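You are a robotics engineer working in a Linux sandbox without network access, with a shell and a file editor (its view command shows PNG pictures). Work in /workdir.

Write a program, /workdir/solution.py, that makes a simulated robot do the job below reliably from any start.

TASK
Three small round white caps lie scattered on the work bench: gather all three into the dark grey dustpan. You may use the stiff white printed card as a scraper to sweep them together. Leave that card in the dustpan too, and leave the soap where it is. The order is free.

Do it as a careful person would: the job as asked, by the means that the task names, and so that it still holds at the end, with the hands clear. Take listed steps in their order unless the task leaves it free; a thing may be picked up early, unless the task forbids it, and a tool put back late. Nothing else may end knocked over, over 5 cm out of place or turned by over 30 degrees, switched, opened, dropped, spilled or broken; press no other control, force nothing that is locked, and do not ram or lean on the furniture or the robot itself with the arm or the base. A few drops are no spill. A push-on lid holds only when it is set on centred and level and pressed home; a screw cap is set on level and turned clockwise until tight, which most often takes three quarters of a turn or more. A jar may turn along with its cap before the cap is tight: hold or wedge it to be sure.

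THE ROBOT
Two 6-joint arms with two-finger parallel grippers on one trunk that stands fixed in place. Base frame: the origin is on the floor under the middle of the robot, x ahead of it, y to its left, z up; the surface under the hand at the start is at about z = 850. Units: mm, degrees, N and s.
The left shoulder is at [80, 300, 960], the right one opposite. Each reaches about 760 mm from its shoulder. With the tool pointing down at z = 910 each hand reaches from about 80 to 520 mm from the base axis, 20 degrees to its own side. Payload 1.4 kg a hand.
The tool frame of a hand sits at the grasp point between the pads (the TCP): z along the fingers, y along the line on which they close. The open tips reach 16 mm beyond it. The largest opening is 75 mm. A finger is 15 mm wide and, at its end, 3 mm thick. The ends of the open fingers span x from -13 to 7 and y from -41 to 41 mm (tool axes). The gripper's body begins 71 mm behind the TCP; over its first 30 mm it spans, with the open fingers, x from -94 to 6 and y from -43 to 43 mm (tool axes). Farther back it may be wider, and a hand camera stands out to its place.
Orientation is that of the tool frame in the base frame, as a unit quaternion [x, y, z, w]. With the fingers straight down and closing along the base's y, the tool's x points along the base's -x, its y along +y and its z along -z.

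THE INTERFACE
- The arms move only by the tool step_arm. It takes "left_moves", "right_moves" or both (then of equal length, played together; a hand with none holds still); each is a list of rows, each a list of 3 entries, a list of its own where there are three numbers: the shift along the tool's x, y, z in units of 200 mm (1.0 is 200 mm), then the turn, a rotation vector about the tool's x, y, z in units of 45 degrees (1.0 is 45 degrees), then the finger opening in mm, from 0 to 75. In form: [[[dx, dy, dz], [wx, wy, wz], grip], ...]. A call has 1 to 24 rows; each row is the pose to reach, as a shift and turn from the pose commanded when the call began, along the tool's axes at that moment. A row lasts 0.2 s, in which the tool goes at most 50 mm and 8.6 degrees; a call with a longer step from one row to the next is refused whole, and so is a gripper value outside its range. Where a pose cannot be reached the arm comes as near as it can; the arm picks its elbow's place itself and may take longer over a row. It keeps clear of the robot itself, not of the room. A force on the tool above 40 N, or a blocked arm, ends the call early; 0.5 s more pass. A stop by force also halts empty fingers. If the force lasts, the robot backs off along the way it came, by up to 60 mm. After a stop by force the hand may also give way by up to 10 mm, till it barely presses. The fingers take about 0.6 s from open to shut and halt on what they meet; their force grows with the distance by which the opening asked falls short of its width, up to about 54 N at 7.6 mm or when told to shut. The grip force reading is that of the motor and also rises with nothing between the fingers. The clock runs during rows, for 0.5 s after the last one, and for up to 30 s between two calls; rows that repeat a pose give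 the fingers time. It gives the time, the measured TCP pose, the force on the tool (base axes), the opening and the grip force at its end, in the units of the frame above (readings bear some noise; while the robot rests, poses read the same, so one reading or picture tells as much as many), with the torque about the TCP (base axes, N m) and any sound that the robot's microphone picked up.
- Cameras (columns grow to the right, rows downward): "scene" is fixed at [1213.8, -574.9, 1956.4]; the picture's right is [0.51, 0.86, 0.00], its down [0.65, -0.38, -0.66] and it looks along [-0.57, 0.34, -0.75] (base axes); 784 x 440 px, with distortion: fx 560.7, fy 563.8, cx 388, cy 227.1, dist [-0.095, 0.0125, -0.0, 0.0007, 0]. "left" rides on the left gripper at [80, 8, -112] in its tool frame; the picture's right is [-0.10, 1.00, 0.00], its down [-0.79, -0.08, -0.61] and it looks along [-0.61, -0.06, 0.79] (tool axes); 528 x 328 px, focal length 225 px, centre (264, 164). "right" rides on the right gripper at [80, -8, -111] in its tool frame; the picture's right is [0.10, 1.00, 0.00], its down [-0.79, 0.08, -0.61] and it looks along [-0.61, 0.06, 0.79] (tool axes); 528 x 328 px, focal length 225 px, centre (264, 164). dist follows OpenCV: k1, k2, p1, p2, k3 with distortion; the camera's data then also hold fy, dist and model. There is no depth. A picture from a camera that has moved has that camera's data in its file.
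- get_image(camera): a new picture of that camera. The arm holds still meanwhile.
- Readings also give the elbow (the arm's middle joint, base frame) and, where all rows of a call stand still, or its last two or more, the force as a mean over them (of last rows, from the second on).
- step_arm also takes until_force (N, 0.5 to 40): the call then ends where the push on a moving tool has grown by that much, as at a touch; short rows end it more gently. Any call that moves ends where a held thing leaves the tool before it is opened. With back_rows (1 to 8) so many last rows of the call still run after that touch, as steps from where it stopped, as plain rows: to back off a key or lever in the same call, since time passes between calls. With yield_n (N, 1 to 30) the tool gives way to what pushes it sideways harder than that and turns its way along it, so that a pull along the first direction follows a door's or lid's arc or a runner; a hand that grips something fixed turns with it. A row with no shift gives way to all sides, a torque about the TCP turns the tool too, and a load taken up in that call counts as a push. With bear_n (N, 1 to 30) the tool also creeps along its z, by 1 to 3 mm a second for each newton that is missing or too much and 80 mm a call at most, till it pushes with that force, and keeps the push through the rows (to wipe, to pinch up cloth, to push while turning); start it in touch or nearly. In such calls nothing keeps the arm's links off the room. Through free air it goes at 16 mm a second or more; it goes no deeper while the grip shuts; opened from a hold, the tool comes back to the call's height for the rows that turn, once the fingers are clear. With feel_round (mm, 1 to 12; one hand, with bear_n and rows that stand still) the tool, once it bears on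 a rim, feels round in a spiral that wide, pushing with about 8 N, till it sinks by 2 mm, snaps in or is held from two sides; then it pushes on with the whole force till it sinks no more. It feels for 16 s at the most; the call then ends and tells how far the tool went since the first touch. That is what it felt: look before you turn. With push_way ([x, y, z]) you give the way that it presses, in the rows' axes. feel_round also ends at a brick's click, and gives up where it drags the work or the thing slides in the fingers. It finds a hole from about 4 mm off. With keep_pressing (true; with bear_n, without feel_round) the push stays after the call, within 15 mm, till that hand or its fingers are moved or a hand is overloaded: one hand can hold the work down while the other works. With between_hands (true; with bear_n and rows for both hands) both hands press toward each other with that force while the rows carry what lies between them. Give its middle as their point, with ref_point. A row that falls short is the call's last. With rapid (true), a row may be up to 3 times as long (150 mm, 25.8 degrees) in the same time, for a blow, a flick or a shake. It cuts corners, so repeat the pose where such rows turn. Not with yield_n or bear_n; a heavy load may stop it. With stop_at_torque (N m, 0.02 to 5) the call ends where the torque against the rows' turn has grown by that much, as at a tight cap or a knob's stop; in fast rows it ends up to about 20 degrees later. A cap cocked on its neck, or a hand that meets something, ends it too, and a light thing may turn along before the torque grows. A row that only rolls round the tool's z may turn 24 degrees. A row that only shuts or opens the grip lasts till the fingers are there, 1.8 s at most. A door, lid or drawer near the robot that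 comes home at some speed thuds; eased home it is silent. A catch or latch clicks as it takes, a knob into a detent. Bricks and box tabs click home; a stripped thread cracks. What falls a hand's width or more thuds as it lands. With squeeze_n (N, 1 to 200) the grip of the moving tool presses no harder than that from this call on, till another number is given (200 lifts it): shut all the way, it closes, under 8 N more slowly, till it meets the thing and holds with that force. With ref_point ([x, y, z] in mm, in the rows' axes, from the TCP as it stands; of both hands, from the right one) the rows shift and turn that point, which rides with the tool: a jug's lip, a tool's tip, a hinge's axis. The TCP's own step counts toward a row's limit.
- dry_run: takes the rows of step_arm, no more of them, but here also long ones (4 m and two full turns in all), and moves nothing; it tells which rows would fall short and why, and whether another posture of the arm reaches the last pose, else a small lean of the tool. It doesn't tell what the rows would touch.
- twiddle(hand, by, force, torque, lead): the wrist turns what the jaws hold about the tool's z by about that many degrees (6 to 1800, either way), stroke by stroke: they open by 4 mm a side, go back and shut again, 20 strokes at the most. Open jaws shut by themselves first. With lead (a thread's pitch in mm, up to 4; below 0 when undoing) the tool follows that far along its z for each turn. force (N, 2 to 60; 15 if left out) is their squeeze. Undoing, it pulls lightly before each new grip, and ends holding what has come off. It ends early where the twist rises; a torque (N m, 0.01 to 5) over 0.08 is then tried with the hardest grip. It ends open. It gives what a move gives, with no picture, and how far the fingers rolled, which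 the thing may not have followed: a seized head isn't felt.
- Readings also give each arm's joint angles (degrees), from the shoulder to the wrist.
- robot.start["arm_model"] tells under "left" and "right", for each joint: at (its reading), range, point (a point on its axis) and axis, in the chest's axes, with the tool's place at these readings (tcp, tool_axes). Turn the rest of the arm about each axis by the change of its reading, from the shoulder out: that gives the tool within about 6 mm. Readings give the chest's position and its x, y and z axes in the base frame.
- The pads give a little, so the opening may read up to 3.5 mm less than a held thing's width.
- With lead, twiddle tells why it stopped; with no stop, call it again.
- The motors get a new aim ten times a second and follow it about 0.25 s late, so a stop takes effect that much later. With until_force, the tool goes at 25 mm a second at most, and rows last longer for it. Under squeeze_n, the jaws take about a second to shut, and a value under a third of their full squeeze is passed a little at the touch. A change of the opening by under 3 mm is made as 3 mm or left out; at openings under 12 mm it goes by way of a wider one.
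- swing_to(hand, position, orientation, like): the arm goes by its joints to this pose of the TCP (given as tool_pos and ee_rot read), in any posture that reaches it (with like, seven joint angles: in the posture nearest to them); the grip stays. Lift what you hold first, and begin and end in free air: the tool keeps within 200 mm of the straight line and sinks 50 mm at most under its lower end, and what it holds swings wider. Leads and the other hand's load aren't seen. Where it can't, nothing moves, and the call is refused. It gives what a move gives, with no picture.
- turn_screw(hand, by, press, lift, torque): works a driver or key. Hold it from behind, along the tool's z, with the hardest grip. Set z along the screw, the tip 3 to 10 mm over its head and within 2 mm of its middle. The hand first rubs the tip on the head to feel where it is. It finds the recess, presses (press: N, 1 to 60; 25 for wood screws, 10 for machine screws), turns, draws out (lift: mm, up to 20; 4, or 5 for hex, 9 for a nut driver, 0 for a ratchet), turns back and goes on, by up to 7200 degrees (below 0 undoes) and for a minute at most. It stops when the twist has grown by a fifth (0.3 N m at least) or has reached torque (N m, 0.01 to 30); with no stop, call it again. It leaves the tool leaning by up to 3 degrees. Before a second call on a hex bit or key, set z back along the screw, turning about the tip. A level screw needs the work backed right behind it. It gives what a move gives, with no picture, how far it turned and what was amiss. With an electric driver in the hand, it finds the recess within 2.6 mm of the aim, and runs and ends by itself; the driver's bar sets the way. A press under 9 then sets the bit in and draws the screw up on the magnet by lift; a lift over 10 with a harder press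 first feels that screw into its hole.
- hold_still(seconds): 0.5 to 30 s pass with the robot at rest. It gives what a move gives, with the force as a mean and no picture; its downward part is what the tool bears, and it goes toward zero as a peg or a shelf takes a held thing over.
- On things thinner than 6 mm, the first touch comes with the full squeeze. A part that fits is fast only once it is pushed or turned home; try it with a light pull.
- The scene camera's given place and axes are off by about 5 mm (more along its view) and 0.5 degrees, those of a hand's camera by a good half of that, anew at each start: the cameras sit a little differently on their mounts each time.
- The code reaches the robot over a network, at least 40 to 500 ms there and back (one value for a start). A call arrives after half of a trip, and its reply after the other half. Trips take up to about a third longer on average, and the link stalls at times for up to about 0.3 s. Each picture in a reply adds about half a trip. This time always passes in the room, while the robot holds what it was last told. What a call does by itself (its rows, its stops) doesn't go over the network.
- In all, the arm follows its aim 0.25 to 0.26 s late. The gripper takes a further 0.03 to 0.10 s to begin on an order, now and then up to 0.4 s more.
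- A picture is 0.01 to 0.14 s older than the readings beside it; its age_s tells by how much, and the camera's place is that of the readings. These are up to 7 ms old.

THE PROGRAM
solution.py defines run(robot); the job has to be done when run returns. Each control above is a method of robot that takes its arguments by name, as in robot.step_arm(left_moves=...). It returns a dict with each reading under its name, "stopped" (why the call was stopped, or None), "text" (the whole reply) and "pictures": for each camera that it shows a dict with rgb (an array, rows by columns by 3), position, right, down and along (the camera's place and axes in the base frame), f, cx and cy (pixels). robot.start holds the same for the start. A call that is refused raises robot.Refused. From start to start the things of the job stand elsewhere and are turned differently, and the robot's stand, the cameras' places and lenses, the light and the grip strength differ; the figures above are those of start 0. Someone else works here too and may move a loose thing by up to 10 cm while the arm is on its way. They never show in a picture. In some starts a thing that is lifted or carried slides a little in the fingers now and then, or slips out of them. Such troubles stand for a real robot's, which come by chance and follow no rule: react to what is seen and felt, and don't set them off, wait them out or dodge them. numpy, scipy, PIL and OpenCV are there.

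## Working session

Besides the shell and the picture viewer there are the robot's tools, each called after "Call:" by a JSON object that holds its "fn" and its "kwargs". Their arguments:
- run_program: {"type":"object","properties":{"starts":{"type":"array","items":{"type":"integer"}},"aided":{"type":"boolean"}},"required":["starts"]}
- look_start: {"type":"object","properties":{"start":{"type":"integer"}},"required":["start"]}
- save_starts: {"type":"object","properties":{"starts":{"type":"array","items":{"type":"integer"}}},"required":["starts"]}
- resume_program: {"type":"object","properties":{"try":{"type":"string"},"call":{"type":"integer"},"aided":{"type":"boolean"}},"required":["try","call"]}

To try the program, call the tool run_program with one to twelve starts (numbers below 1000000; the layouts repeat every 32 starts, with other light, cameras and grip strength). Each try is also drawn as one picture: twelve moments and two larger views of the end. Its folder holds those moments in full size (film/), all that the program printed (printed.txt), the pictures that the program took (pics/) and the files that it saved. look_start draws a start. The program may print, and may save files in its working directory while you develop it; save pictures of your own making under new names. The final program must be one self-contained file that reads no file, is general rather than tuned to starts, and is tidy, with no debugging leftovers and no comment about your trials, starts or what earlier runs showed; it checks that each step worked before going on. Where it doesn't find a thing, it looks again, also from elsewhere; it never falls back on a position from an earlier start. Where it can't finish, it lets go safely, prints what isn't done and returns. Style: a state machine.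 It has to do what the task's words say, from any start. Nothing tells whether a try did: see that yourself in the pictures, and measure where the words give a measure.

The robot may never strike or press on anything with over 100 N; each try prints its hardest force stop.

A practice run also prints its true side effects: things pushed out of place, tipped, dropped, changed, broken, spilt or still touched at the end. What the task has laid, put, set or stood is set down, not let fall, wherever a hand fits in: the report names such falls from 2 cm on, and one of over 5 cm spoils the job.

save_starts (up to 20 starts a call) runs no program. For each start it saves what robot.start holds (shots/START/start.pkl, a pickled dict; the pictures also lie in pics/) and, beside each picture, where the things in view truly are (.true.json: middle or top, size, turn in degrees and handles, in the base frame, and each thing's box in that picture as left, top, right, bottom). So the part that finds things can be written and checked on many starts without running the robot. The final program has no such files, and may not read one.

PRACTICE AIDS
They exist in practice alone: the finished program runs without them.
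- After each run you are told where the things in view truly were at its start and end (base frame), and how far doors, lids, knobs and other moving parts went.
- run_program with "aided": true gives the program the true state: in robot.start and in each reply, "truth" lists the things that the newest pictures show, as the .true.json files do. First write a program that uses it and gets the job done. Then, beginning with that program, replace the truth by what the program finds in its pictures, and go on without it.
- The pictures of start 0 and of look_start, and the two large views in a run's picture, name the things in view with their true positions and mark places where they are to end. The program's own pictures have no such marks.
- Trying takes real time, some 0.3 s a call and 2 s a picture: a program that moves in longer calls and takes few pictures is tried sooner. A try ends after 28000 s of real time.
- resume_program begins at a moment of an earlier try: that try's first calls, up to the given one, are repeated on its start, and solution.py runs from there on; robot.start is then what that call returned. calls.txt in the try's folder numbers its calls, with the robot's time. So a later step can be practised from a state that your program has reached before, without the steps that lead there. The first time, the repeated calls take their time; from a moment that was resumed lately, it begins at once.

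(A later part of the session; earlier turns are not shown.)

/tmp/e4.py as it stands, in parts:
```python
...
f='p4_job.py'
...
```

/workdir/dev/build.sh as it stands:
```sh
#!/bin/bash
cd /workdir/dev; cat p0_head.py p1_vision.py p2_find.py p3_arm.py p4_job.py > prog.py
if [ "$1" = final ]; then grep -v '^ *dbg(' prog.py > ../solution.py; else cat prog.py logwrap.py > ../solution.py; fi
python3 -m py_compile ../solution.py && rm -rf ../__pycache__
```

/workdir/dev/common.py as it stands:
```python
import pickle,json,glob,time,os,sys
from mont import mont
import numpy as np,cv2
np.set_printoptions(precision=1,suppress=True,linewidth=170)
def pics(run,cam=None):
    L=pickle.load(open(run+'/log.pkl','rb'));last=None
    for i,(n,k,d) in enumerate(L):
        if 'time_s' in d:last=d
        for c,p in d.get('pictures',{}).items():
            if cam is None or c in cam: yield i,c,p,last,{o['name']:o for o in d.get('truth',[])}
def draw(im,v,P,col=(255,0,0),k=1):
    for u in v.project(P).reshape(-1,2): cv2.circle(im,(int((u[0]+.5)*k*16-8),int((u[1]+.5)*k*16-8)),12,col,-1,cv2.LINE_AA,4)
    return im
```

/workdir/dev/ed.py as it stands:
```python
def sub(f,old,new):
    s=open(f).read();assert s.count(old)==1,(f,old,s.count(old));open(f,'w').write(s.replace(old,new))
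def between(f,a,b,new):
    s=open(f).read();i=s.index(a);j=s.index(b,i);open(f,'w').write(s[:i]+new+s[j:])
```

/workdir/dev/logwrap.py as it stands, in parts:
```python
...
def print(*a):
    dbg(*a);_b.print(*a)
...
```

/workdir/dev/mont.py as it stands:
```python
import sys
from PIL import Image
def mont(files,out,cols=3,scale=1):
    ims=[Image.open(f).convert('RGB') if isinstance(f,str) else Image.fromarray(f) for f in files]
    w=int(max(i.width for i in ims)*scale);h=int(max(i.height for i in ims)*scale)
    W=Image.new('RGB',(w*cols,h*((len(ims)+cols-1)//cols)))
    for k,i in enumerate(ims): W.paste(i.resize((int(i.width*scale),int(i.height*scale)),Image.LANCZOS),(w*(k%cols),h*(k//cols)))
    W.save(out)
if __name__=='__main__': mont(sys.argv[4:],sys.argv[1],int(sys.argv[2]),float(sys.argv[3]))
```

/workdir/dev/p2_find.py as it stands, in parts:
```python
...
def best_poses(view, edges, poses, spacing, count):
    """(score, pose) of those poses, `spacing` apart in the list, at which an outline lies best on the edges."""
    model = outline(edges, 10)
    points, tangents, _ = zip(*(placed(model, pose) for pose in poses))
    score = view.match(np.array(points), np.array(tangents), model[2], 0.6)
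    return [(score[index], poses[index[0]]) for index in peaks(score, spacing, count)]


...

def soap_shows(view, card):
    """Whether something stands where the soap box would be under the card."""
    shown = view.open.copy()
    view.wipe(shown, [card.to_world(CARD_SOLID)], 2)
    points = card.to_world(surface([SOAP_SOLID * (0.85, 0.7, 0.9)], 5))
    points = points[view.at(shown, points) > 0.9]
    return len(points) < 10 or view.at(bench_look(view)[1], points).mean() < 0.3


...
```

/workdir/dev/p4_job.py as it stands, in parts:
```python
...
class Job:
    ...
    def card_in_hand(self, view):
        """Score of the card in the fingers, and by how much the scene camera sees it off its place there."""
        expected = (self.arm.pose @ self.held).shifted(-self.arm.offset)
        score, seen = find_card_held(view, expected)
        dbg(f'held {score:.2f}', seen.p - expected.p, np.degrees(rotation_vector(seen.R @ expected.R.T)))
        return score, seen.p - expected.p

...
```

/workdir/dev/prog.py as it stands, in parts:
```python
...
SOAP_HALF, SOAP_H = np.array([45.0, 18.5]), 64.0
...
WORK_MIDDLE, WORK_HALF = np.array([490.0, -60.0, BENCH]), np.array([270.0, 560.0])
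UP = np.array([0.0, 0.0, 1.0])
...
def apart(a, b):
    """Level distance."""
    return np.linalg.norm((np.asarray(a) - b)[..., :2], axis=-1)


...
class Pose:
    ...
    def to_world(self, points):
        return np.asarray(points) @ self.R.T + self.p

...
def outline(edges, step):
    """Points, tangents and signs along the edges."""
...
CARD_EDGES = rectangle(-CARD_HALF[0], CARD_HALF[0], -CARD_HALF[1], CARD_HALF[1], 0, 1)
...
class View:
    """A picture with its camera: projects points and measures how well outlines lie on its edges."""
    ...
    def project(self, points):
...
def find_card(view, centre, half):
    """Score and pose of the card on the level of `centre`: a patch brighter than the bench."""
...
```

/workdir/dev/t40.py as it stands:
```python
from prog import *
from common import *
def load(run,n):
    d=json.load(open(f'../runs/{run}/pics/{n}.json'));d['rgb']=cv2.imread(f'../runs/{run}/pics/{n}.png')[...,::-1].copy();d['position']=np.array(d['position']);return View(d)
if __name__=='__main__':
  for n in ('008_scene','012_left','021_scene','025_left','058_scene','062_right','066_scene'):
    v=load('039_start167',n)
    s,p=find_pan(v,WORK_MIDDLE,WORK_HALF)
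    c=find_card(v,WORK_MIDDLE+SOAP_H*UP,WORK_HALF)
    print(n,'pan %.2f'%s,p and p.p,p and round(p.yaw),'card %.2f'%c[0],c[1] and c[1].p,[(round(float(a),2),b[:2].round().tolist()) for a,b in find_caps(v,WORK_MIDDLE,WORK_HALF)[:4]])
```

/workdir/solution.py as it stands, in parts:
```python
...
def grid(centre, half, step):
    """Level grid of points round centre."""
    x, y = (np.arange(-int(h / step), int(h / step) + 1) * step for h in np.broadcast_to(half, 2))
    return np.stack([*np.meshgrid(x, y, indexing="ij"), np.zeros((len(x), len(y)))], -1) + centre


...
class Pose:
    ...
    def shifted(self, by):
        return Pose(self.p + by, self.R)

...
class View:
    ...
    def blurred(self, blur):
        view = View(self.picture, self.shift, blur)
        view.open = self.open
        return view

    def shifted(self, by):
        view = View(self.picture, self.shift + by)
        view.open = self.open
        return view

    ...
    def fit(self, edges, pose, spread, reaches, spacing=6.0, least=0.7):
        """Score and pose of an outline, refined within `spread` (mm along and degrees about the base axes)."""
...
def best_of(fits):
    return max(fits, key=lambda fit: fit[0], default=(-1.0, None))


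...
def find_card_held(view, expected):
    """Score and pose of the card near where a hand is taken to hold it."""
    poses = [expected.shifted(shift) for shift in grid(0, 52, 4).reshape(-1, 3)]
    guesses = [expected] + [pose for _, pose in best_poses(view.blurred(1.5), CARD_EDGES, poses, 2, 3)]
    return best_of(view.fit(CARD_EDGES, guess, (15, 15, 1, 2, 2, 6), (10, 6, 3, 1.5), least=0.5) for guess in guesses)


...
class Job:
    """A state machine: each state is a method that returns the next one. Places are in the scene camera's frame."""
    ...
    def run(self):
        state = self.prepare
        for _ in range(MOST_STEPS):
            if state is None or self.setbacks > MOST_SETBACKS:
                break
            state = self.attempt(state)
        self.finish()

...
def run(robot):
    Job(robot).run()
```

```bash
cd /workdir/dev; grep -h "held 0" ../runs/0[23]*/dbg.txt | awk '{print $3}' | sort | uniq -c | tr '\n' ' '; echo; grep "\] held 0\.[0-7]" ../runs/0*/dbg.txt | head -20
cat > t42.py <<'E'
import importlib.util,sys
from t40 import *
spec=importlib.util.spec_from_file_location('v6','attic/final_v6.py');v6=importlib.util.module_from_spec(spec);spec.loader.exec_module(v6)
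import prog as v7
# true card by layout
truth={}
for d in glob.glob('../shots/*'):
    s=int(d.split('/')[-1]);T=json.load(open(d+'/pics/000_scene.true.json'))['things']
    c=[t for t in T if 'card' in t['name'] and abs(t['size'][0]-127)<3]
    if c: truth[s%32]=(np.array(c[0]['centre']),c[0]['yaw'])
print(len(truth),'layouts')
part=int(sys.argv[1])
runs=sorted(r for r in glob.glob('../runs/0[23]*') if os.path.exists(r+'/pics/008_scene.png'))
for r in runs[part::2]:
    s=int(r.split('start')[1]);run=r.split('/')[-1]
    if s%32 not in truth: continue
    v=load(run,'008_scene');out=[]
    for m in (v6,v7):
        t=time.process_time()
        vv=m.View(v.picture)
        sc,c=m.find_card(vv,WORK_MIDDLE+SOAP_H*UP,WORK_HALF)
        t=time.process_time()-t
        s0,c0=m.find_card(vv,WORK_MIDDLE+2*UP,WORK_HALF)
        out.append('%.2f d%3.0f y%3.0f low %.2f t%.1f'%(sc,apart(c.p,truth[s%32][0]),abs((c.yaw-truth[s%32][1]+90)%180-90),s0,t))
    print(run,' | '.join(out),flush=True)
E
(OMP_NUM_THREADS=1 timeout 560 python3 t42.py 0 > /tmp/r0.txt 2>&1 &  OMP_NUM_THREADS=1 timeout 560 python3 t42.py 1 > /tmp/r1.txt 2>&1; wait); wc -l /tmp/r0.txt /tmp/r1.txt; head -8 /tmp/r0.txt
```

```text
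      2 0.00       1 0.10       1 0.11       1 0.87       2 0.88       1 0.91       4 0.93       5 0.94       9 0.95      17 0.96      15 0.97      13 0.98       9 0.99 
../runs/014_start100013/dbg.txt:[28] held 0.28 [5.  0.2 0. ] [ 0.2 -0.8 -2.1]
../runs/022_start95/dbg.txt:[22] held 0.00 [0. 0. 0.] [0. 0. 0.]
../runs/025_start113/dbg.txt:[22] held 0.11 [ 1.5 -0.1  0. ] [-0.1  0.1 -0.9]
../runs/037_start142/dbg.txt:[22] held 0.00 [0. 0. 0.] [0. 0. 0.]
../runs/037_start145/dbg.txt:[22] held 0.10 [ 1.9 -0.6  0. ] [-0.2  0.3 -1.5]
   76 /tmp/r0.txt
   76 /tmp/r1.txt
  152 total
31 layouts
020_start77 0.95 d 13 y  0 low 0.62 t1.4 | 0.95 d 12 y  1 low 0.62 t1.5
020_start79 0.96 d  4 y  0 low 0.69 t1.3 | 0.96 d  4 y  0 low 0.69 t1.4
020_start81 0.98 d  5 y  1 low 0.41 t1.2 | 0.98 d  5 y  1 low 0.41 t1.4
020_start84 0.98 d  8 y  0 low 0.43 t1.2 | 0.98 d  8 y  0 low 0.43 t1.4
020_start86 0.95 d  8 y  0 low 0.40 t1.3 | 0.95 d  8 y  0 low 0.43 t1.4
020_start88 0.96 d  8 y  0 low 0.43 t1.3 | 0.96 d  8 y  0 low 0.43 t1.5
021_start77 0.95 d 13 y  0 low 0.62 t1.2 | 0.95 d 12 y  1 low 0.62 t1.4
```

```bash
cd /workdir/dev; cat /tmp/r0.txt /tmp/r1.txt | python3 -c "
import sys,re
n=0
for l in sys.stdin:
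    if '|' not in l: continue
    a,b=l.split('|');f=lambda s:[float(x) for x in re.findall(r'-?\d+\.?\d*',s)]
    A=f(a.split(' ',1)[1]);B=f(b);n+=1
    if abs(A[0]-B[0])>.05 or abs(A[1]-B[1])>3 or abs(A[3]-B[3])>.1 or B[0]<.8 or B[1]>20: print(l,end='')
print(n)
"; cat t34.py | head -30; sed -n 1,60p ../runs/037_start142/dbg.txt
```

```text
025_start96 0.91 d 26 y  0 low 0.70 t1.2 | 0.91 d 26 y  0 low 0.70 t1.5
026_start123 0.92 d 26 y  0 low 0.47 t1.2 | 0.92 d 26 y  0 low 0.47 t1.4
035_start154 0.95 d  6 y  0 low 0.51 t1.1 | 0.95 d  6 y  0 low 0.67 t1.3
038_start163 0.95 d  6 y  0 low 0.42 t1.2 | 0.95 d  6 y  0 low 0.52 t1.4
039_start167 0.49 d 17 y  7 low 0.33 t1.2 | 0.96 d 13 y  1 low 0.43 t1.4
020_start85 0.95 d  2 y  0 low 0.39 t1.2 | 0.95 d  2 y  0 low 0.51 t1.4
020_start87 0.98 d  7 y  0 low 0.59 t1.2 | 0.98 d  7 y  0 low 0.43 t1.4
020_start89 0.95 d 12 y  0 low 0.54 t1.2 | 0.95 d 12 y  0 low 0.74 t1.5
022_start92 0.93 d  7 y  0 low 0.57 t1.1 | 0.93 d  7 y  0 low 0.39 t1.5
022_start96 0.91 d 26 y  0 low 0.70 t1.3 | 0.91 d 26 y  0 low 0.70 t1.4
024_start96 0.91 d 26 y  0 low 0.70 t1.2 | 0.91 d 26 y  0 low 0.70 t1.4
038_start160 0.88 d 28 y  0 low 0.55 t1.1 | 0.88 d 28 y  0 low 0.45 t1.3
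038_start166 0.93 d 14 y  1 low 0.42 t1.2 | 0.93 d 14 y  1 low 0.74 t1.3
039_start172 0.95 d 11 y  0 low 0.43 t1.1 | 0.95 d 11 y  0 low 0.71 t1.5
150
from prog import *
from common import *
import re,collections
c=collections.Counter();n_runs=0
for r in sorted(glob.glob(sys.argv[1]+'/log.pkl')):
    try:L=pickle.load(open(r,'rb'))
    except Exception as e:continue
    if len(L[0])!=3:continue
    n_runs+=1
    for i,(n,k,d) in enumerate(L):
        if n in('step_arm','swing_to'):
            for key in d:
                if not re.match('left_|right_|chest|time_s|text|stopped|pictures',key):
                    c[key]+=1
                    if 'reach' in key:print(r[8:-8],i,n,key[:5],len(k.get(key.split()[0]+'_moves',[])),re.sub("the arm can't take that pose from this posture",'',str(d[key]))[:120])
print(n_runs,c)
[0] STATE prepare
[3] mount [-5.2  1.9  4. ]
[6] mount [-2.4  1.2 -0.6]
[6] STATE look_round
[7] pan 1.04 [ 495.4 -321.6  850. ] 93.55810591553946
[7] card 0.90 [596.1 -32.  914. ] 89.88313013868121
[7] caps [(0.75, [458.0, -40.0]), (0.75, [478.0, 78.0]), (0.43, [608.0, 108.0]), (0.41, [365.0, 355.0]), (0.38, [288.0, 202.0]), (0.36, [222.0, -90.0]), (0.31, [348.0, 325.0])]
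[7] STATE decide
[7] STATE take_card
[7] how (3, 0, 6, 90)
[10] sight 0.91 [602.9 -20.6 900. ] [-2.9  1.2  2.6] err [ 10.3 -25.4 107.5]
[12] sight 0.88 [606.9 -18.  902.4] [-3.5  0.9  2.1] err [-1.4  2.6 47.6]
[15] sight 0.91 [607.4 -19.3 903.9] [-3.6  1.2  1.7] err [-2.2 -0.2 -0.3]
[18] left behind 0.09
[18] STATE lay_card
[19] rest [ 25.5 -27.8  58.5] [ 0.7  0.  -0.7] held [-8.5 -0.  41.6]
[22] held 0.00 [0. 0. 0.] [0. 0. 0.]
[25] down [2.1 0.1 1.8] width 0.0
[27] STATE look_round
[30] pan 1.04 [ 495.5 -321.6  850. ] 93.51416141732098
[30] card 0.88 [ 559.1 -299.3  852. ] 89.72240788481852
[30] caps [(0.76, [458.0, -40.0]), (0.75, [478.0, 78.0]), (0.42, [365.0, 352.0]), (0.41, [608.0, 108.0]), (0.41, [288.0, 202.0]), (0.36, [398.0, -182.0]), (0.36, [220.0, -92.0]), (0.35, [538.0, -350.0])]
[30] STATE decide
[30] STATE take_cap
[30] plan right [ 0.  33.2 20. ] [ 11.3 -40.6  20. ]
[33] sight 0.79 [461.2 -34.1 844.7] err [ 4.4 -3.1 83.4]
[35] sight 0.93 [462.4 -34.3 846. ] err [ 0.3 -2.  40.7]
[37] sight 0.75 [464.5 -34.2 845.9] err [-0.6 -0.5  1.2]
[39] width 31.7 rest [-0.6 -0.7 -1.1]
[39] STATE set_cap
[40] spot [ 493.7 -292.7  854. ] [29.  0.  4.] 0.9526021928504748 lift 26.0 first 26.0
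[44] align 0.80 [-4.5  6.6  1.7]
[46] down [1.2 0.9 3.9] width 31.7
[49] set 0.81 [-1.8  2.4 -1.5] offset [ 2.4 12.4 -4.1]
[50] STATE look_round
[53] pan 1.04 [ 495.5 -321.7  850. ] 93.52142917807285
[53] card again 0.80 [ 559.  -299.3  852.1] 89.54995016322012
[53] caps [(0.75, [478.0, 78.0]), (0.7, [492.0, -288.0]), (0.42, [365.0, 355.0]), (0.42, [608.0, 108.0]), (0.38, [222.0, -58.0]), (0.36, [392.0, -182.0]), (0.36, [285.0, 205.0])]
[53] STATE decide
[53] STATE take_cap
[53] plan right [ 3.  42.1 34. ] [  7.4 -28.1  20. ]
[56] sight 0.93 [484.1  86.2 843.1] err [ 1.8 -6.9 97.6]
[58] sight 0.90 [485.2  86.  845.6] err [-6.5 -2.1 40.6]
[60] sight 0.73 [484.3  83.7 848.9] err [-5.2 -1.2  4. ]
[62] sight 0.75 [486.   84.  847.1] err [ 7.3 -0.3 -4.1]
[64] sight 0.73 [485.6  85.2 845.8] err [-1.1  1.3  2.8]
[66] width 31.7 rest [-1.5  0.9 -2.4]
[66] STATE set_cap
[67] spot [ 425.8 -296.9  854. ] [29. 68.  4.] 0.4715353907497758 lift 26.0 first 26.0
[71] align 0.71 [ 1.3 10.3 -2.9]
[73] down [ 1.2 -0.  -2.4] width 31.7
[76] set 0.95 [ 1.9  2.  -3.7] offset [ 7.1 15.7 -2.9]
[77] STATE look_round
[80] pan 1.03 [ 495.7 -322.   850. ] 93.51738424872154
[80] card again 0.78 [ 559.2 -299.3  852.1] 89.55330815390587
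[80] caps [(0.84, [435.0, -290.0]), (0.7, [495.0, -290.0]), (0.42, [608.0, 108.0]), (0.4, [365.0, 355.0]), (0.4, [222.0, -60.0]), (0.38, [290.0, 202.0]), (0.36, [538.0, -350.0]), (0.33, [348.0, 325.0])]
[80] STATE decide
[80] STATE search
[83] caps [(0.76, [630.0, 112.0]), (0.41, [755.0, 180.0]), (0.34, [672.0, -32.0]), (0.31, [772.0, 48.0])]
[83] STATE decide
```

```bash
cd /workdir/dev; cat > t43.py <<'E'
import importlib.util,sys
from common import *
spec=importlib.util.spec_from_file_location('v7','../solution.py');m=importlib.util.module_from_spec(spec);spec.loader.exec_module(m)
class Stop(BaseException):pass
class Replay:
    class Refused(Exception):pass
    def __init__(s,L):s.L=L;s.i=0;s.start=L[0][2]
    def __getattr__(s,n):
        def f(**k):
            s.i+=1
            if s.L[s.i][0]!=n: raise Stop('diverged at %d'%s.i)
            return s.L[s.i][2]
        return f
def probe(self,view):
    e=(self.arm.pose@self.held).shifted(-self.arm.offset)
    t=time.process_time()
    s6,p6=view.fit(m.CARD_EDGES,e,(15,15,1,2,2,6),(10,6,3,1.5),least=0.5)
    s7,p7=m.find_card_held(view,e);t=time.process_time()-t
    out='v6 %.2f %s v7 %.2f %s t%.1f'%(s6,(p6.p-e.p)[:2],s7,(p7.p-e.p)[:2],t)
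    r=[]
    for d in ((35,0),(-35,0),(0,35),(0,-35),(30,-30),(-30,30)):
        s,p=m.find_card_held(view,e.shifted([*d,0]));r.append('%.2f/%.0f'%(s,m.apart(p.p,p7.p)))
    pickle.dump((view.picture,view.open,e.p,e.R),open('/tmp/held_%s.pkl'%self.robot.name,'wb'))
    raise Stop(out+' '+' '.join(r))
m.Job.card_in_hand=probe
for r in sys.argv[1:]:
    L=pickle.load(open(r+'/log.pkl','rb'));R=Replay(L);R.name=r.split('/')[-1]
    try:m.run(R)
    except Stop as e:print(R.name,e,flush=True)
E
(OMP_NUM_THREADS=1 timeout 560 python3 t43.py ../runs/022_start95 ../runs/025_start113 ../runs/037_start142 ../runs/037_start145 ../runs/014_start100013 ../runs/025_start1* > /tmp/r0.txt 2>&1 &  OMP_NUM_THREADS=1 timeout 560 python3 t43.py ../runs/024* ../runs/037* > /tmp/r1.txt 2>&1; wait); cat /tmp/r0.txt /tmp/r1.txt
```

```text
022_start95 v6 0.00 [0. 0.] v7 0.47 [  9.9 -40.7] t0.1 0.47/0 0.47/0 0.18/98 0.47/0 0.47/0 0.09/121
025_start113 v6 0.11 [ 1.5 -0.1] v7 0.61 [-33.8 -49.4] t0.1 0.24/82 0.60/0 0.22/80 0.60/0 0.23/82 0.15/161
037_start142 v6 0.00 [0. 0.] v7 0.53 [-43.4 -48.9] t0.1 0.15/83 0.53/0 0.27/183 0.53/1 0.19/83 0.12/66
037_start145 v6 0.10 [ 1.9 -0.6] v7 0.61 [-36.3 -50.2] t0.1 0.23/84 0.61/0 0.28/81 0.60/0 0.26/85 0.12/67
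014_start100013 v6 0.28 [5.  0.2] v7 0.28 [5.  0.2] t0.1 0.28/53 0.51/91 0.28/11 0.33/58 0.29/2 0.29/2
025_start100022 v6 0.97 [2.  2.2] v7 0.97 [2.1 2.2] t0.1 0.97/0 0.97/0 0.97/0 0.97/0 0.97/0 0.97/0
025_start106 v6 0.96 [-4.9  6.8] v7 0.96 [-4.9  6.8] t0.1 0.96/0 0.96/0 0.96/0 0.96/0 0.96/0 0.96/0
025_start111 v6 0.88 [-11.1   5.7] v7 0.88 [-11.4   5.4] t0.1 0.88/0 0.88/0 0.88/0 0.88/1 0.88/0 0.88/0
025_start112 v6 0.95 [-6.9  3.6] v7 0.95 [-6.9  3.5] t0.1 0.95/0 0.95/0 0.95/0 0.95/0 0.95/0 0.95/0
025_start113 v6 0.11 [ 1.5 -0.1] v7 0.61 [-33.8 -49.4] t0.1 0.24/82 0.60/0 0.22/80 0.60/0 0.23/82 0.15/161
025_start114 v6 0.98 [ 5.9 -3.4] v7 0.98 [ 5.9 -3.4] t0.2 0.98/0 0.98/0 0.98/0 0.98/0 0.98/0 0.98/0
025_start116 v6 0.94 [-3.4  2.2] v7 0.94 [-3.4  2.2] t0.1 0.95/0 0.94/0 0.94/0 0.94/0 0.94/0 0.94/0
025_start117 v6 0.99 [ 2.5 -1.8] v7 0.99 [ 2.5 -1.8] t0.2 0.99/0 0.99/0 0.99/0 0.99/0 0.99/0 0.99/0
024_start100000 v6 0.96 [-2.   4.3] v7 0.96 [-2.   4.3] t0.1 0.96/0 0.96/0 0.96/0 0.96/0 0.96/0 0.96/0
024_start100018 v6 0.97 [ 1.6 -0.8] v7 0.97 [ 1.5 -0.8] t0.2 0.97/0 0.97/0 0.97/0 0.97/0 0.97/0 0.97/0
024_start100022 v6 0.96 [2.  2.6] v7 0.97 [2.  2.6] t0.1 0.97/0 0.97/0 0.97/0 0.97/0 0.97/0 0.97/0
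024_start102 v6 0.98 [-3.4 -3.8] v7 0.98 [-3.4 -3.8] t0.1 0.98/0 0.98/0 0.98/0 0.98/0 0.98/0 0.98/0
024_start106 v6 0.96 [-5.5  5.6] v7 0.96 [-5.5  5.5] t0.1 0.96/0 0.96/0 0.96/0 0.96/0 0.96/0 0.96/0
024_start107 v6 0.94 [ 3.3 -1.8] v7 0.94 [ 3.3 -1.8] t0.1 0.94/0 0.94/0 0.94/0 0.94/0 0.94/0 0.94/0
024_start21 v6 0.94 [-4.3  2.8] v7 0.94 [-4.3  2.8] t0.1 0.94/0 0.94/0 0.94/0 0.94/0 0.94/0 0.94/0
024_start53 diverged at 8
024_start64 v6 0.97 [-3.1 -3.5] v7 0.97 [-3.1 -3.5] t0.1 0.97/0 0.97/0 0.97/0 0.97/0 0.97/0 0.97/0
024_start84 v6 0.99 [-3.1  2.4] v7 0.99 [-3.   2.4] t0.1 0.99/0 0.99/0 0.99/0 0.99/0 0.99/0 0.99/0
024_start96 v6 0.98 [-4.1  5.7] v7 0.98 [-4.1  5.7] t0.1 0.98/0 0.98/0 0.98/0 0.98/0 0.98/0 0.98/0
024_start99 v6 0.95 [-4.8 -3.9] v7 0.95 [-4.8 -4. ] t0.1 0.95/0 0.95/0 0.95/0 0.95/0 0.95/0 0.95/0
037_start137 v6 0.95 [-1.4 -1.2] v7 0.95 [-1.4 -1.2] t0.1 0.95/0 0.95/0 0.95/0 0.95/0 0.95/0 0.95/0
037_start141 v6 0.99 [-4.4  1.3] v7 0.99 [-4.4  1.3] t0.1 0.99/0 0.99/0 0.99/0 0.99/0 0.99/0 0.99/0
037_start142 v6 0.00 [0. 0.] v7 0.53 [-43.4 -48.9] t0.1 0.15/83 0.53/0 0.27/183 0.53/1 0.19/83 0.12/66
037_start143 v6 0.95 [-1.5 -2.9] v7 0.95 [-1.4 -2.9] t0.1 0.95/0 0.95/0 0.95/0 0.95/0 0.95/0 0.95/0
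037_start145 v6 0.10 [ 1.9 -0.6] v7 0.61 [-36.3 -50.2] t0.1 0.23/84 0.61/0 0.28/81 0.60/0 0.26/85 0.12/67
037_start148 v6 0.91 [-4.   4.1] v7 0.91 [-4.2  3.9] t0.1 0.91/0 0.91/0 0.91/0 0.91/0 0.91/0 0.91/0
```

```bash
cd /workdir/dev; cat > t44.py <<'E'
from t40 import *
ims=[]
for n in ('022_start95','025_start113','037_start142','025_start111'):
    pic,op,p,R=pickle.load(open(f'/tmp/held_{n}.pkl','rb'));v=View(pic);v.open=op;e=Pose(p,R)
    s,c=find_card_held(v,e);k=3
    rgb=(pic['rgb'][...,:3]*(0.6+0.4*op[...,None])).astype(np.uint8)
    im=cv2.resize(rgb,None,fx=k,fy=k,interpolation=cv2.INTER_CUBIC)
    draw(im,v,c.to_world(outline(CARD_EDGES,4)[0]),k=k);draw(im,v,e.to_world(outline(CARD_EDGES,4)[0]),(0,255,0),k=k)
    x,y=np.maximum(v.project(e.p).astype(int)*k-200,0)
    crop=np.zeros((400,400,3),np.uint8);part=im[y:y+400,x:x+400];crop[:part.shape[0],:part.shape[1]]=part
    ims.append(crop)
cv2.imwrite('/tmp/m.png',np.hstack(ims)[...,::-1])
E
python3 t44.py
```

```text
(no output)
```

View /tmp/m.png

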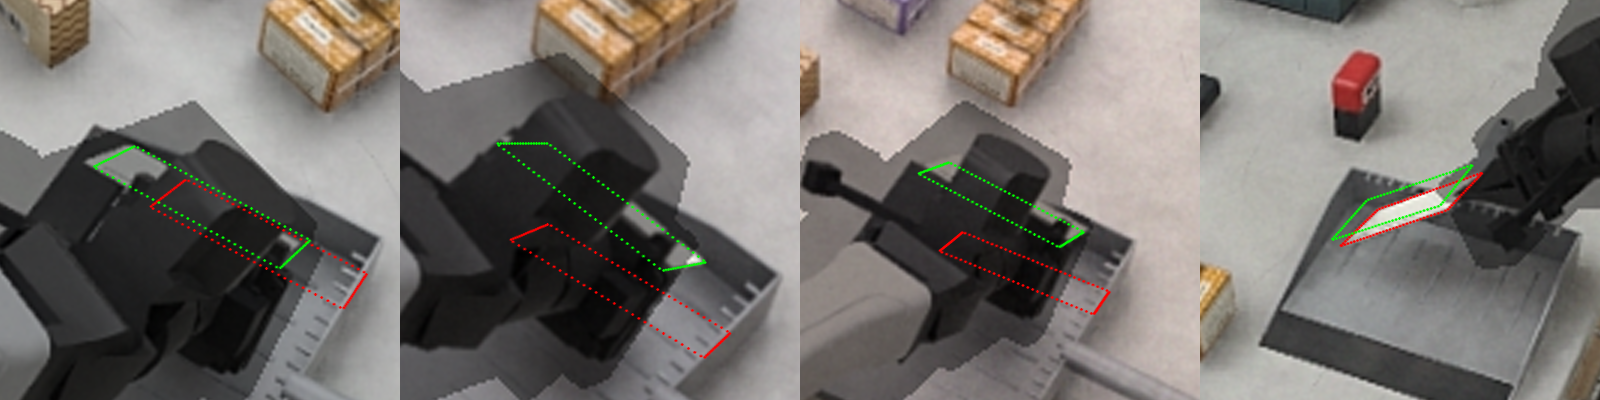

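```bash
cd /workdir/dev; cat ed.py; grep -n "find_card_held" -A6 p2_find.py; grep -n "card_in_hand" -B1 -A5 p4_job.py
```

```text
def sub(f,old,new):
    s=open(f).read();assert s.count(old)==1,(f,old,s.count(old));open(f,'w').write(s.replace(old,new))
def between(f,a,b,new):
    s=open(f).read();i=s.index(a);j=s.index(b,i);open(f,'w').write(s[:i]+new+s[j:])
113:def find_card_held(view, expected):
114-    """Score and pose of the card near where a hand is taken to hold it."""
115-    poses = [expected.shifted(shift) for shift in grid(0, 52, 4).reshape(-1, 3)]
116-    guesses = [expected] + [pose for _, pose in best_poses(view.blurred(1.5), CARD_EDGES, poses, 2, 3)]
117-    return best_of(view.fit(CARD_EDGES, guess, (15, 15, 1, 2, 2, 6), (10, 6, 3, 1.5), least=0.5) for guess in guesses)
118-
119-
198-
199:    def card_in_hand(self, view):
200-        """Score of the card in the fingers, and by how much the scene camera sees it off its place there."""
201-        expected = (self.arm.pose @ self.held).shifted(-self.arm.offset)
202-        score, seen = find_card_held(view, expected)
203-        dbg(f'held {score:.2f}', seen.p - expected.p, np.degrees(rotation_vector(seen.R @ expected.R.T)))
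204-        return score, seen.p - expected.p
--
220-            lying = best_of(find_card(view, WORK_MIDDLE + z * UP, WORK_HALF) for z in (0, SOAP_H))[0]
221:            return lying < 0.5 or self.card_in_hand(view)[0] > lying - 0.2
222-        self.arm.set_grip(0, 0)
223-        return self.arm.width > CAP_H / 2
224-
225-    # ------------------------------------------------------------ states
226-
--
322-            return self.follow_pan
323:        score, off = self.card_in_hand(view)
324-        if score > SURE:
325-            arm.offset = arm.offset - off * (1, 1, 0)
326-        elif not self.still_holds():
327-            raise Interrupted("the card is not in the fingers")
328-        self.lower(rest, 2)
```

```bash
cd /workdir/dev; PYTHONPATH=. python3 - <<'E'
from ed import *
between('p2_find.py','def find_card_held','\n\ndef soap_shows','''def find_card_held(view, expected, half):
    """Score and pose of the card where a hand is taken to hold it, or within `half` of there if it shows plainly."""
    def fit(guess):
        return view.fit(CARD_EDGES, guess, (15, 15, 1, 2, 2, 6), (10, 6, 3, 1.5), least=0.5)

    poses = [expected.shifted(shift) for shift in grid(0, half, 4).reshape(-1, 3)]
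    farther = [fit(pose) for _, pose in best_poses(view.blurred(1.5), CARD_EDGES, poses, 2, 3)]
    return best_of([fit(expected)] + [found for found in farther if found[0] > 0.85])
''')
sub('p4_job.py','def card_in_hand(self, view):','def card_in_hand(self, view, half=0):')
sub('p4_job.py','find_card_held(view, expected)','find_card_held(view, expected, half)')
sub('p4_job.py','score, off = self.card_in_hand(view)','score, off = self.card_in_hand(view, 52)')
E
./build.sh final; grep -c dbg ../solution.py; awk 'length>120' ../solution.py | wc -l
sed -i 's/def probe(self,view):/def probe(self,view,half=0):/; s/m.find_card_held(view,e);/m.find_card_held(view,e,52);s0,p0=m.find_card_held(view,e,0);assert abs(s0-s6)<1e-6;/; s/e.shifted(\[\*d,0\]))/e.shifted([*d,0]),52)/' t43.py
(OMP_NUM_THREADS=1 timeout 560 python3 t43.py ../runs/022_start95 ../runs/025_start113 ../runs/037_start142 ../runs/037_start145 ../runs/014_start100013 ../runs/025_start1* > /tmp/r0.txt 2>&1 &  OMP_NUM_THREADS=1 timeout 560 python3 t43.py ../runs/023* ../runs/022* > /tmp/r1.txt 2>&1; wait); cat /tmp/r0.txt /tmp/r1.txt
```

```text
0
0
022_start95 v6 0.00 [0. 0.] v7 0.00 [0. 0.] t0.1 0.21/55 0.00/35 0.18/58 0.47/42 0.42/42 -0.01/43
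025_start113 v6 0.11 [ 1.5 -0.1] v7 0.11 [ 1.5 -0.1] t0.2 0.13/40 -0.00/36 0.00/35 0.48/47 0.21/60 0.00/44
037_start142 v6 0.00 [0. 0.] v7 0.00 [0. 0.] t0.1 0.07/35 0.00/35 -0.02/35 0.23/50 0.10/55 0.00/42
037_start145 v6 0.10 [ 1.9 -0.6] v7 0.10 [ 1.9 -0.6] t0.2 0.20/37 -0.01/37 0.00/36 0.49/49 0.25/60 0.00/44
014_start100013 v6 0.28 [5.  0.2] v7 0.28 [5.  0.2] t0.2 0.02/29 0.00/40 0.24/35 0.33/58 0.20/30 0.00/46
025_start100022 v6 0.97 [2.  2.2] v7 0.97 [2.1 2.2] t0.2 0.97/0 0.97/0 0.97/0 0.97/0 0.97/0 0.97/0
025_start106 v6 0.96 [-4.9  6.8] v7 0.96 [-4.9  6.8] t0.2 0.96/0 0.96/0 0.96/0 0.96/0 0.96/0 0.96/0
025_start111 v6 0.88 [-11.1   5.7] v7 0.88 [-11.4   5.4] t0.2 0.88/0 0.88/0 0.88/0 0.88/1 0.88/0 0.88/0
025_start112 v6 0.95 [-6.9  3.6] v7 0.95 [-6.9  3.5] t0.2 0.95/0 0.95/0 0.95/0 0.95/0 0.95/0 0.95/0
025_start113 v6 0.11 [ 1.5 -0.1] v7 0.11 [ 1.5 -0.1] t0.2 0.13/40 -0.00/36 0.00/35 0.48/47 0.21/60 0.00/44
025_start114 v6 0.98 [ 5.9 -3.4] v7 0.98 [ 5.9 -3.4] t0.2 0.98/0 0.98/0 0.98/0 0.98/0 0.98/0 0.98/0
025_start116 v6 0.94 [-3.4  2.2] v7 0.94 [-3.4  2.2] t0.2 0.95/0 0.94/0 0.94/0 0.94/0 0.94/0 0.94/0
025_start117 v6 0.99 [ 2.5 -1.8] v7 0.99 [ 2.5 -1.8] t0.2 0.99/0 0.99/0 0.99/0 0.99/0 0.99/0 0.99/0
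023_start100 v6 0.99 [ 3.1 -2.5] v7 0.99 [ 3.1 -2.6] t0.2 0.99/0 0.99/0 0.99/0 0.99/0 0.99/0 0.99/0
023_start101 v6 0.98 [-0.2  1.8] v7 0.98 [-0.2  1.8] t0.2 0.98/0 0.98/0 0.98/0 0.98/0 0.98/0 0.98/0
023_start102 v6 0.98 [-3.3 -3.8] v7 0.98 [-3.3 -3.8] t0.2 0.98/0 0.98/0 0.98/0 0.98/0 0.98/0 0.98/0
023_start103 v6 0.97 [-3.7  0.5] v7 0.97 [-3.6  0.5] t0.1 0.97/0 0.97/0 0.97/0 0.97/0 0.97/0 0.97/0
023_start104 v6 0.96 [2.5 4. ] v7 0.96 [2.5 4. ] t0.2 0.96/0 0.96/0 0.96/0 0.96/0 0.96/0 0.96/0
023_start105 v6 0.99 [ 0.4 -1.8] v7 0.99 [ 0.3 -1.8] t0.2 0.99/0 0.99/0 0.99/0 0.99/0 0.99/0 0.99/0
023_start106 v6 0.96 [-4.9  6. ] v7 0.96 [-4.9  6. ] t0.2 0.96/0 0.96/0 0.96/0 0.96/0 0.96/0 0.96/0
023_start107 v6 0.94 [ 3.2 -1.2] v7 0.94 [ 3.2 -1.2] t0.2 0.94/0 0.94/0 0.94/0 0.94/0 0.94/0 0.94/0
023_start108 v6 0.97 [-8.   1.3] v7 0.97 [-8.   1.3] t0.2 0.97/0 0.97/0 0.97/0 0.97/0 0.97/0 0.97/0
023_start109 v6 0.97 [ 2.5 -6.4] v7 0.97 [ 2.5 -6.4] t0.3 0.97/0 0.97/0 0.97/0 0.97/0 0.97/0 0.97/0
023_start110 v6 0.87 [ 6.5 -6.3] v7 0.88 [ 6.5 -6.4] t0.2 0.88/0 0.88/0 0.88/0 0.88/0 0.88/0 0.88/0
023_start98 v6 0.98 [9.5 0.9] v7 0.98 [9.5 0.9] t0.2 0.98/0 0.98/0 0.98/0 0.98/0 0.98/0 0.98/0
022_start64 v6 0.96 [-4.1 -3.4] v7 0.96 [-4.1 -3.4] t0.2 0.97/0 0.96/0 0.96/0 0.96/0 0.97/0 0.97/0
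022_start77 v6 0.97 [1.9 1.9] v7 0.97 [1.9 1.8] t0.2 0.97/0 0.97/0 0.97/0 0.97/0 0.97/0 0.97/0
022_start90 v6 0.98 [ 1.7 -1.4] v7 0.98 [ 1.7 -1.4] t0.2 0.98/0 0.98/0 0.98/0 0.98/0 0.98/0 0.98/0
022_start91 v6 0.88 [-3.4  3.6] v7 0.88 [-3.4  3.6] t0.1 0.88/0 0.88/0 0.88/0 0.88/0 0.88/0 0.88/0
022_start92 v6 0.97 [ 4.5 -2.8] v7 0.97 [ 4.5 -2.8] t0.2 0.97/0 0.97/0 0.97/0 0.97/0 0.97/0 0.97/0
022_start93 v6 0.96 [-3.4 -3.4] v7 0.96 [-3.4 -3.4] t0.1 0.96/0 0.96/0 0.96/0 0.96/0 0.96/0 0.96/0
022_start94 v6 0.97 [-7.2 -0.2] v7 0.97 [-7.2 -0.1] t0.2 0.97/0 0.97/0 0.97/0 0.98/0 0.97/0 0.97/0
022_start95 v6 0.00 [0. 0.] v7 0.00 [0. 0.] t0.1 0.21/55 0.00/35 0.18/58 0.47/42 0.42/42 -0.01/43
022_start96 v6 0.97 [-3.6  6.1] v7 0.97 [-3.6  6.1] t0.1 0.97/0 0.97/0 0.97/0 0.97/0 0.97/0 0.97/0
022_start97 v6 0.97 [ 3.9 -3.6] v7 0.97 [ 3.9 -3.6] t0.3 0.24/16 0.12/48 0.29/21 0.28/29 0.97/0 0.97/0
022_start98 v6 0.99 [9.7 1.1] v7 0.99 [9.7 1.1] t0.2 0.99/0 0.99/0 0.99/0 0.99/0 0.99/0 0.99/0
022_start99 v6 0.95 [-4.4 -3.1] v7 0.95 [-4.4 -3.1] t0.2 0.95/0 0.95/0 0.95/0 0.95/0 0.95/0 0.95/0
```

```bash
cd /workdir; cp solution.py dev/attic/final_v7.py; md5sum solution.py
```

```text
5bcb5079c7ef102693620e6fbddd4321  solution.py
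```

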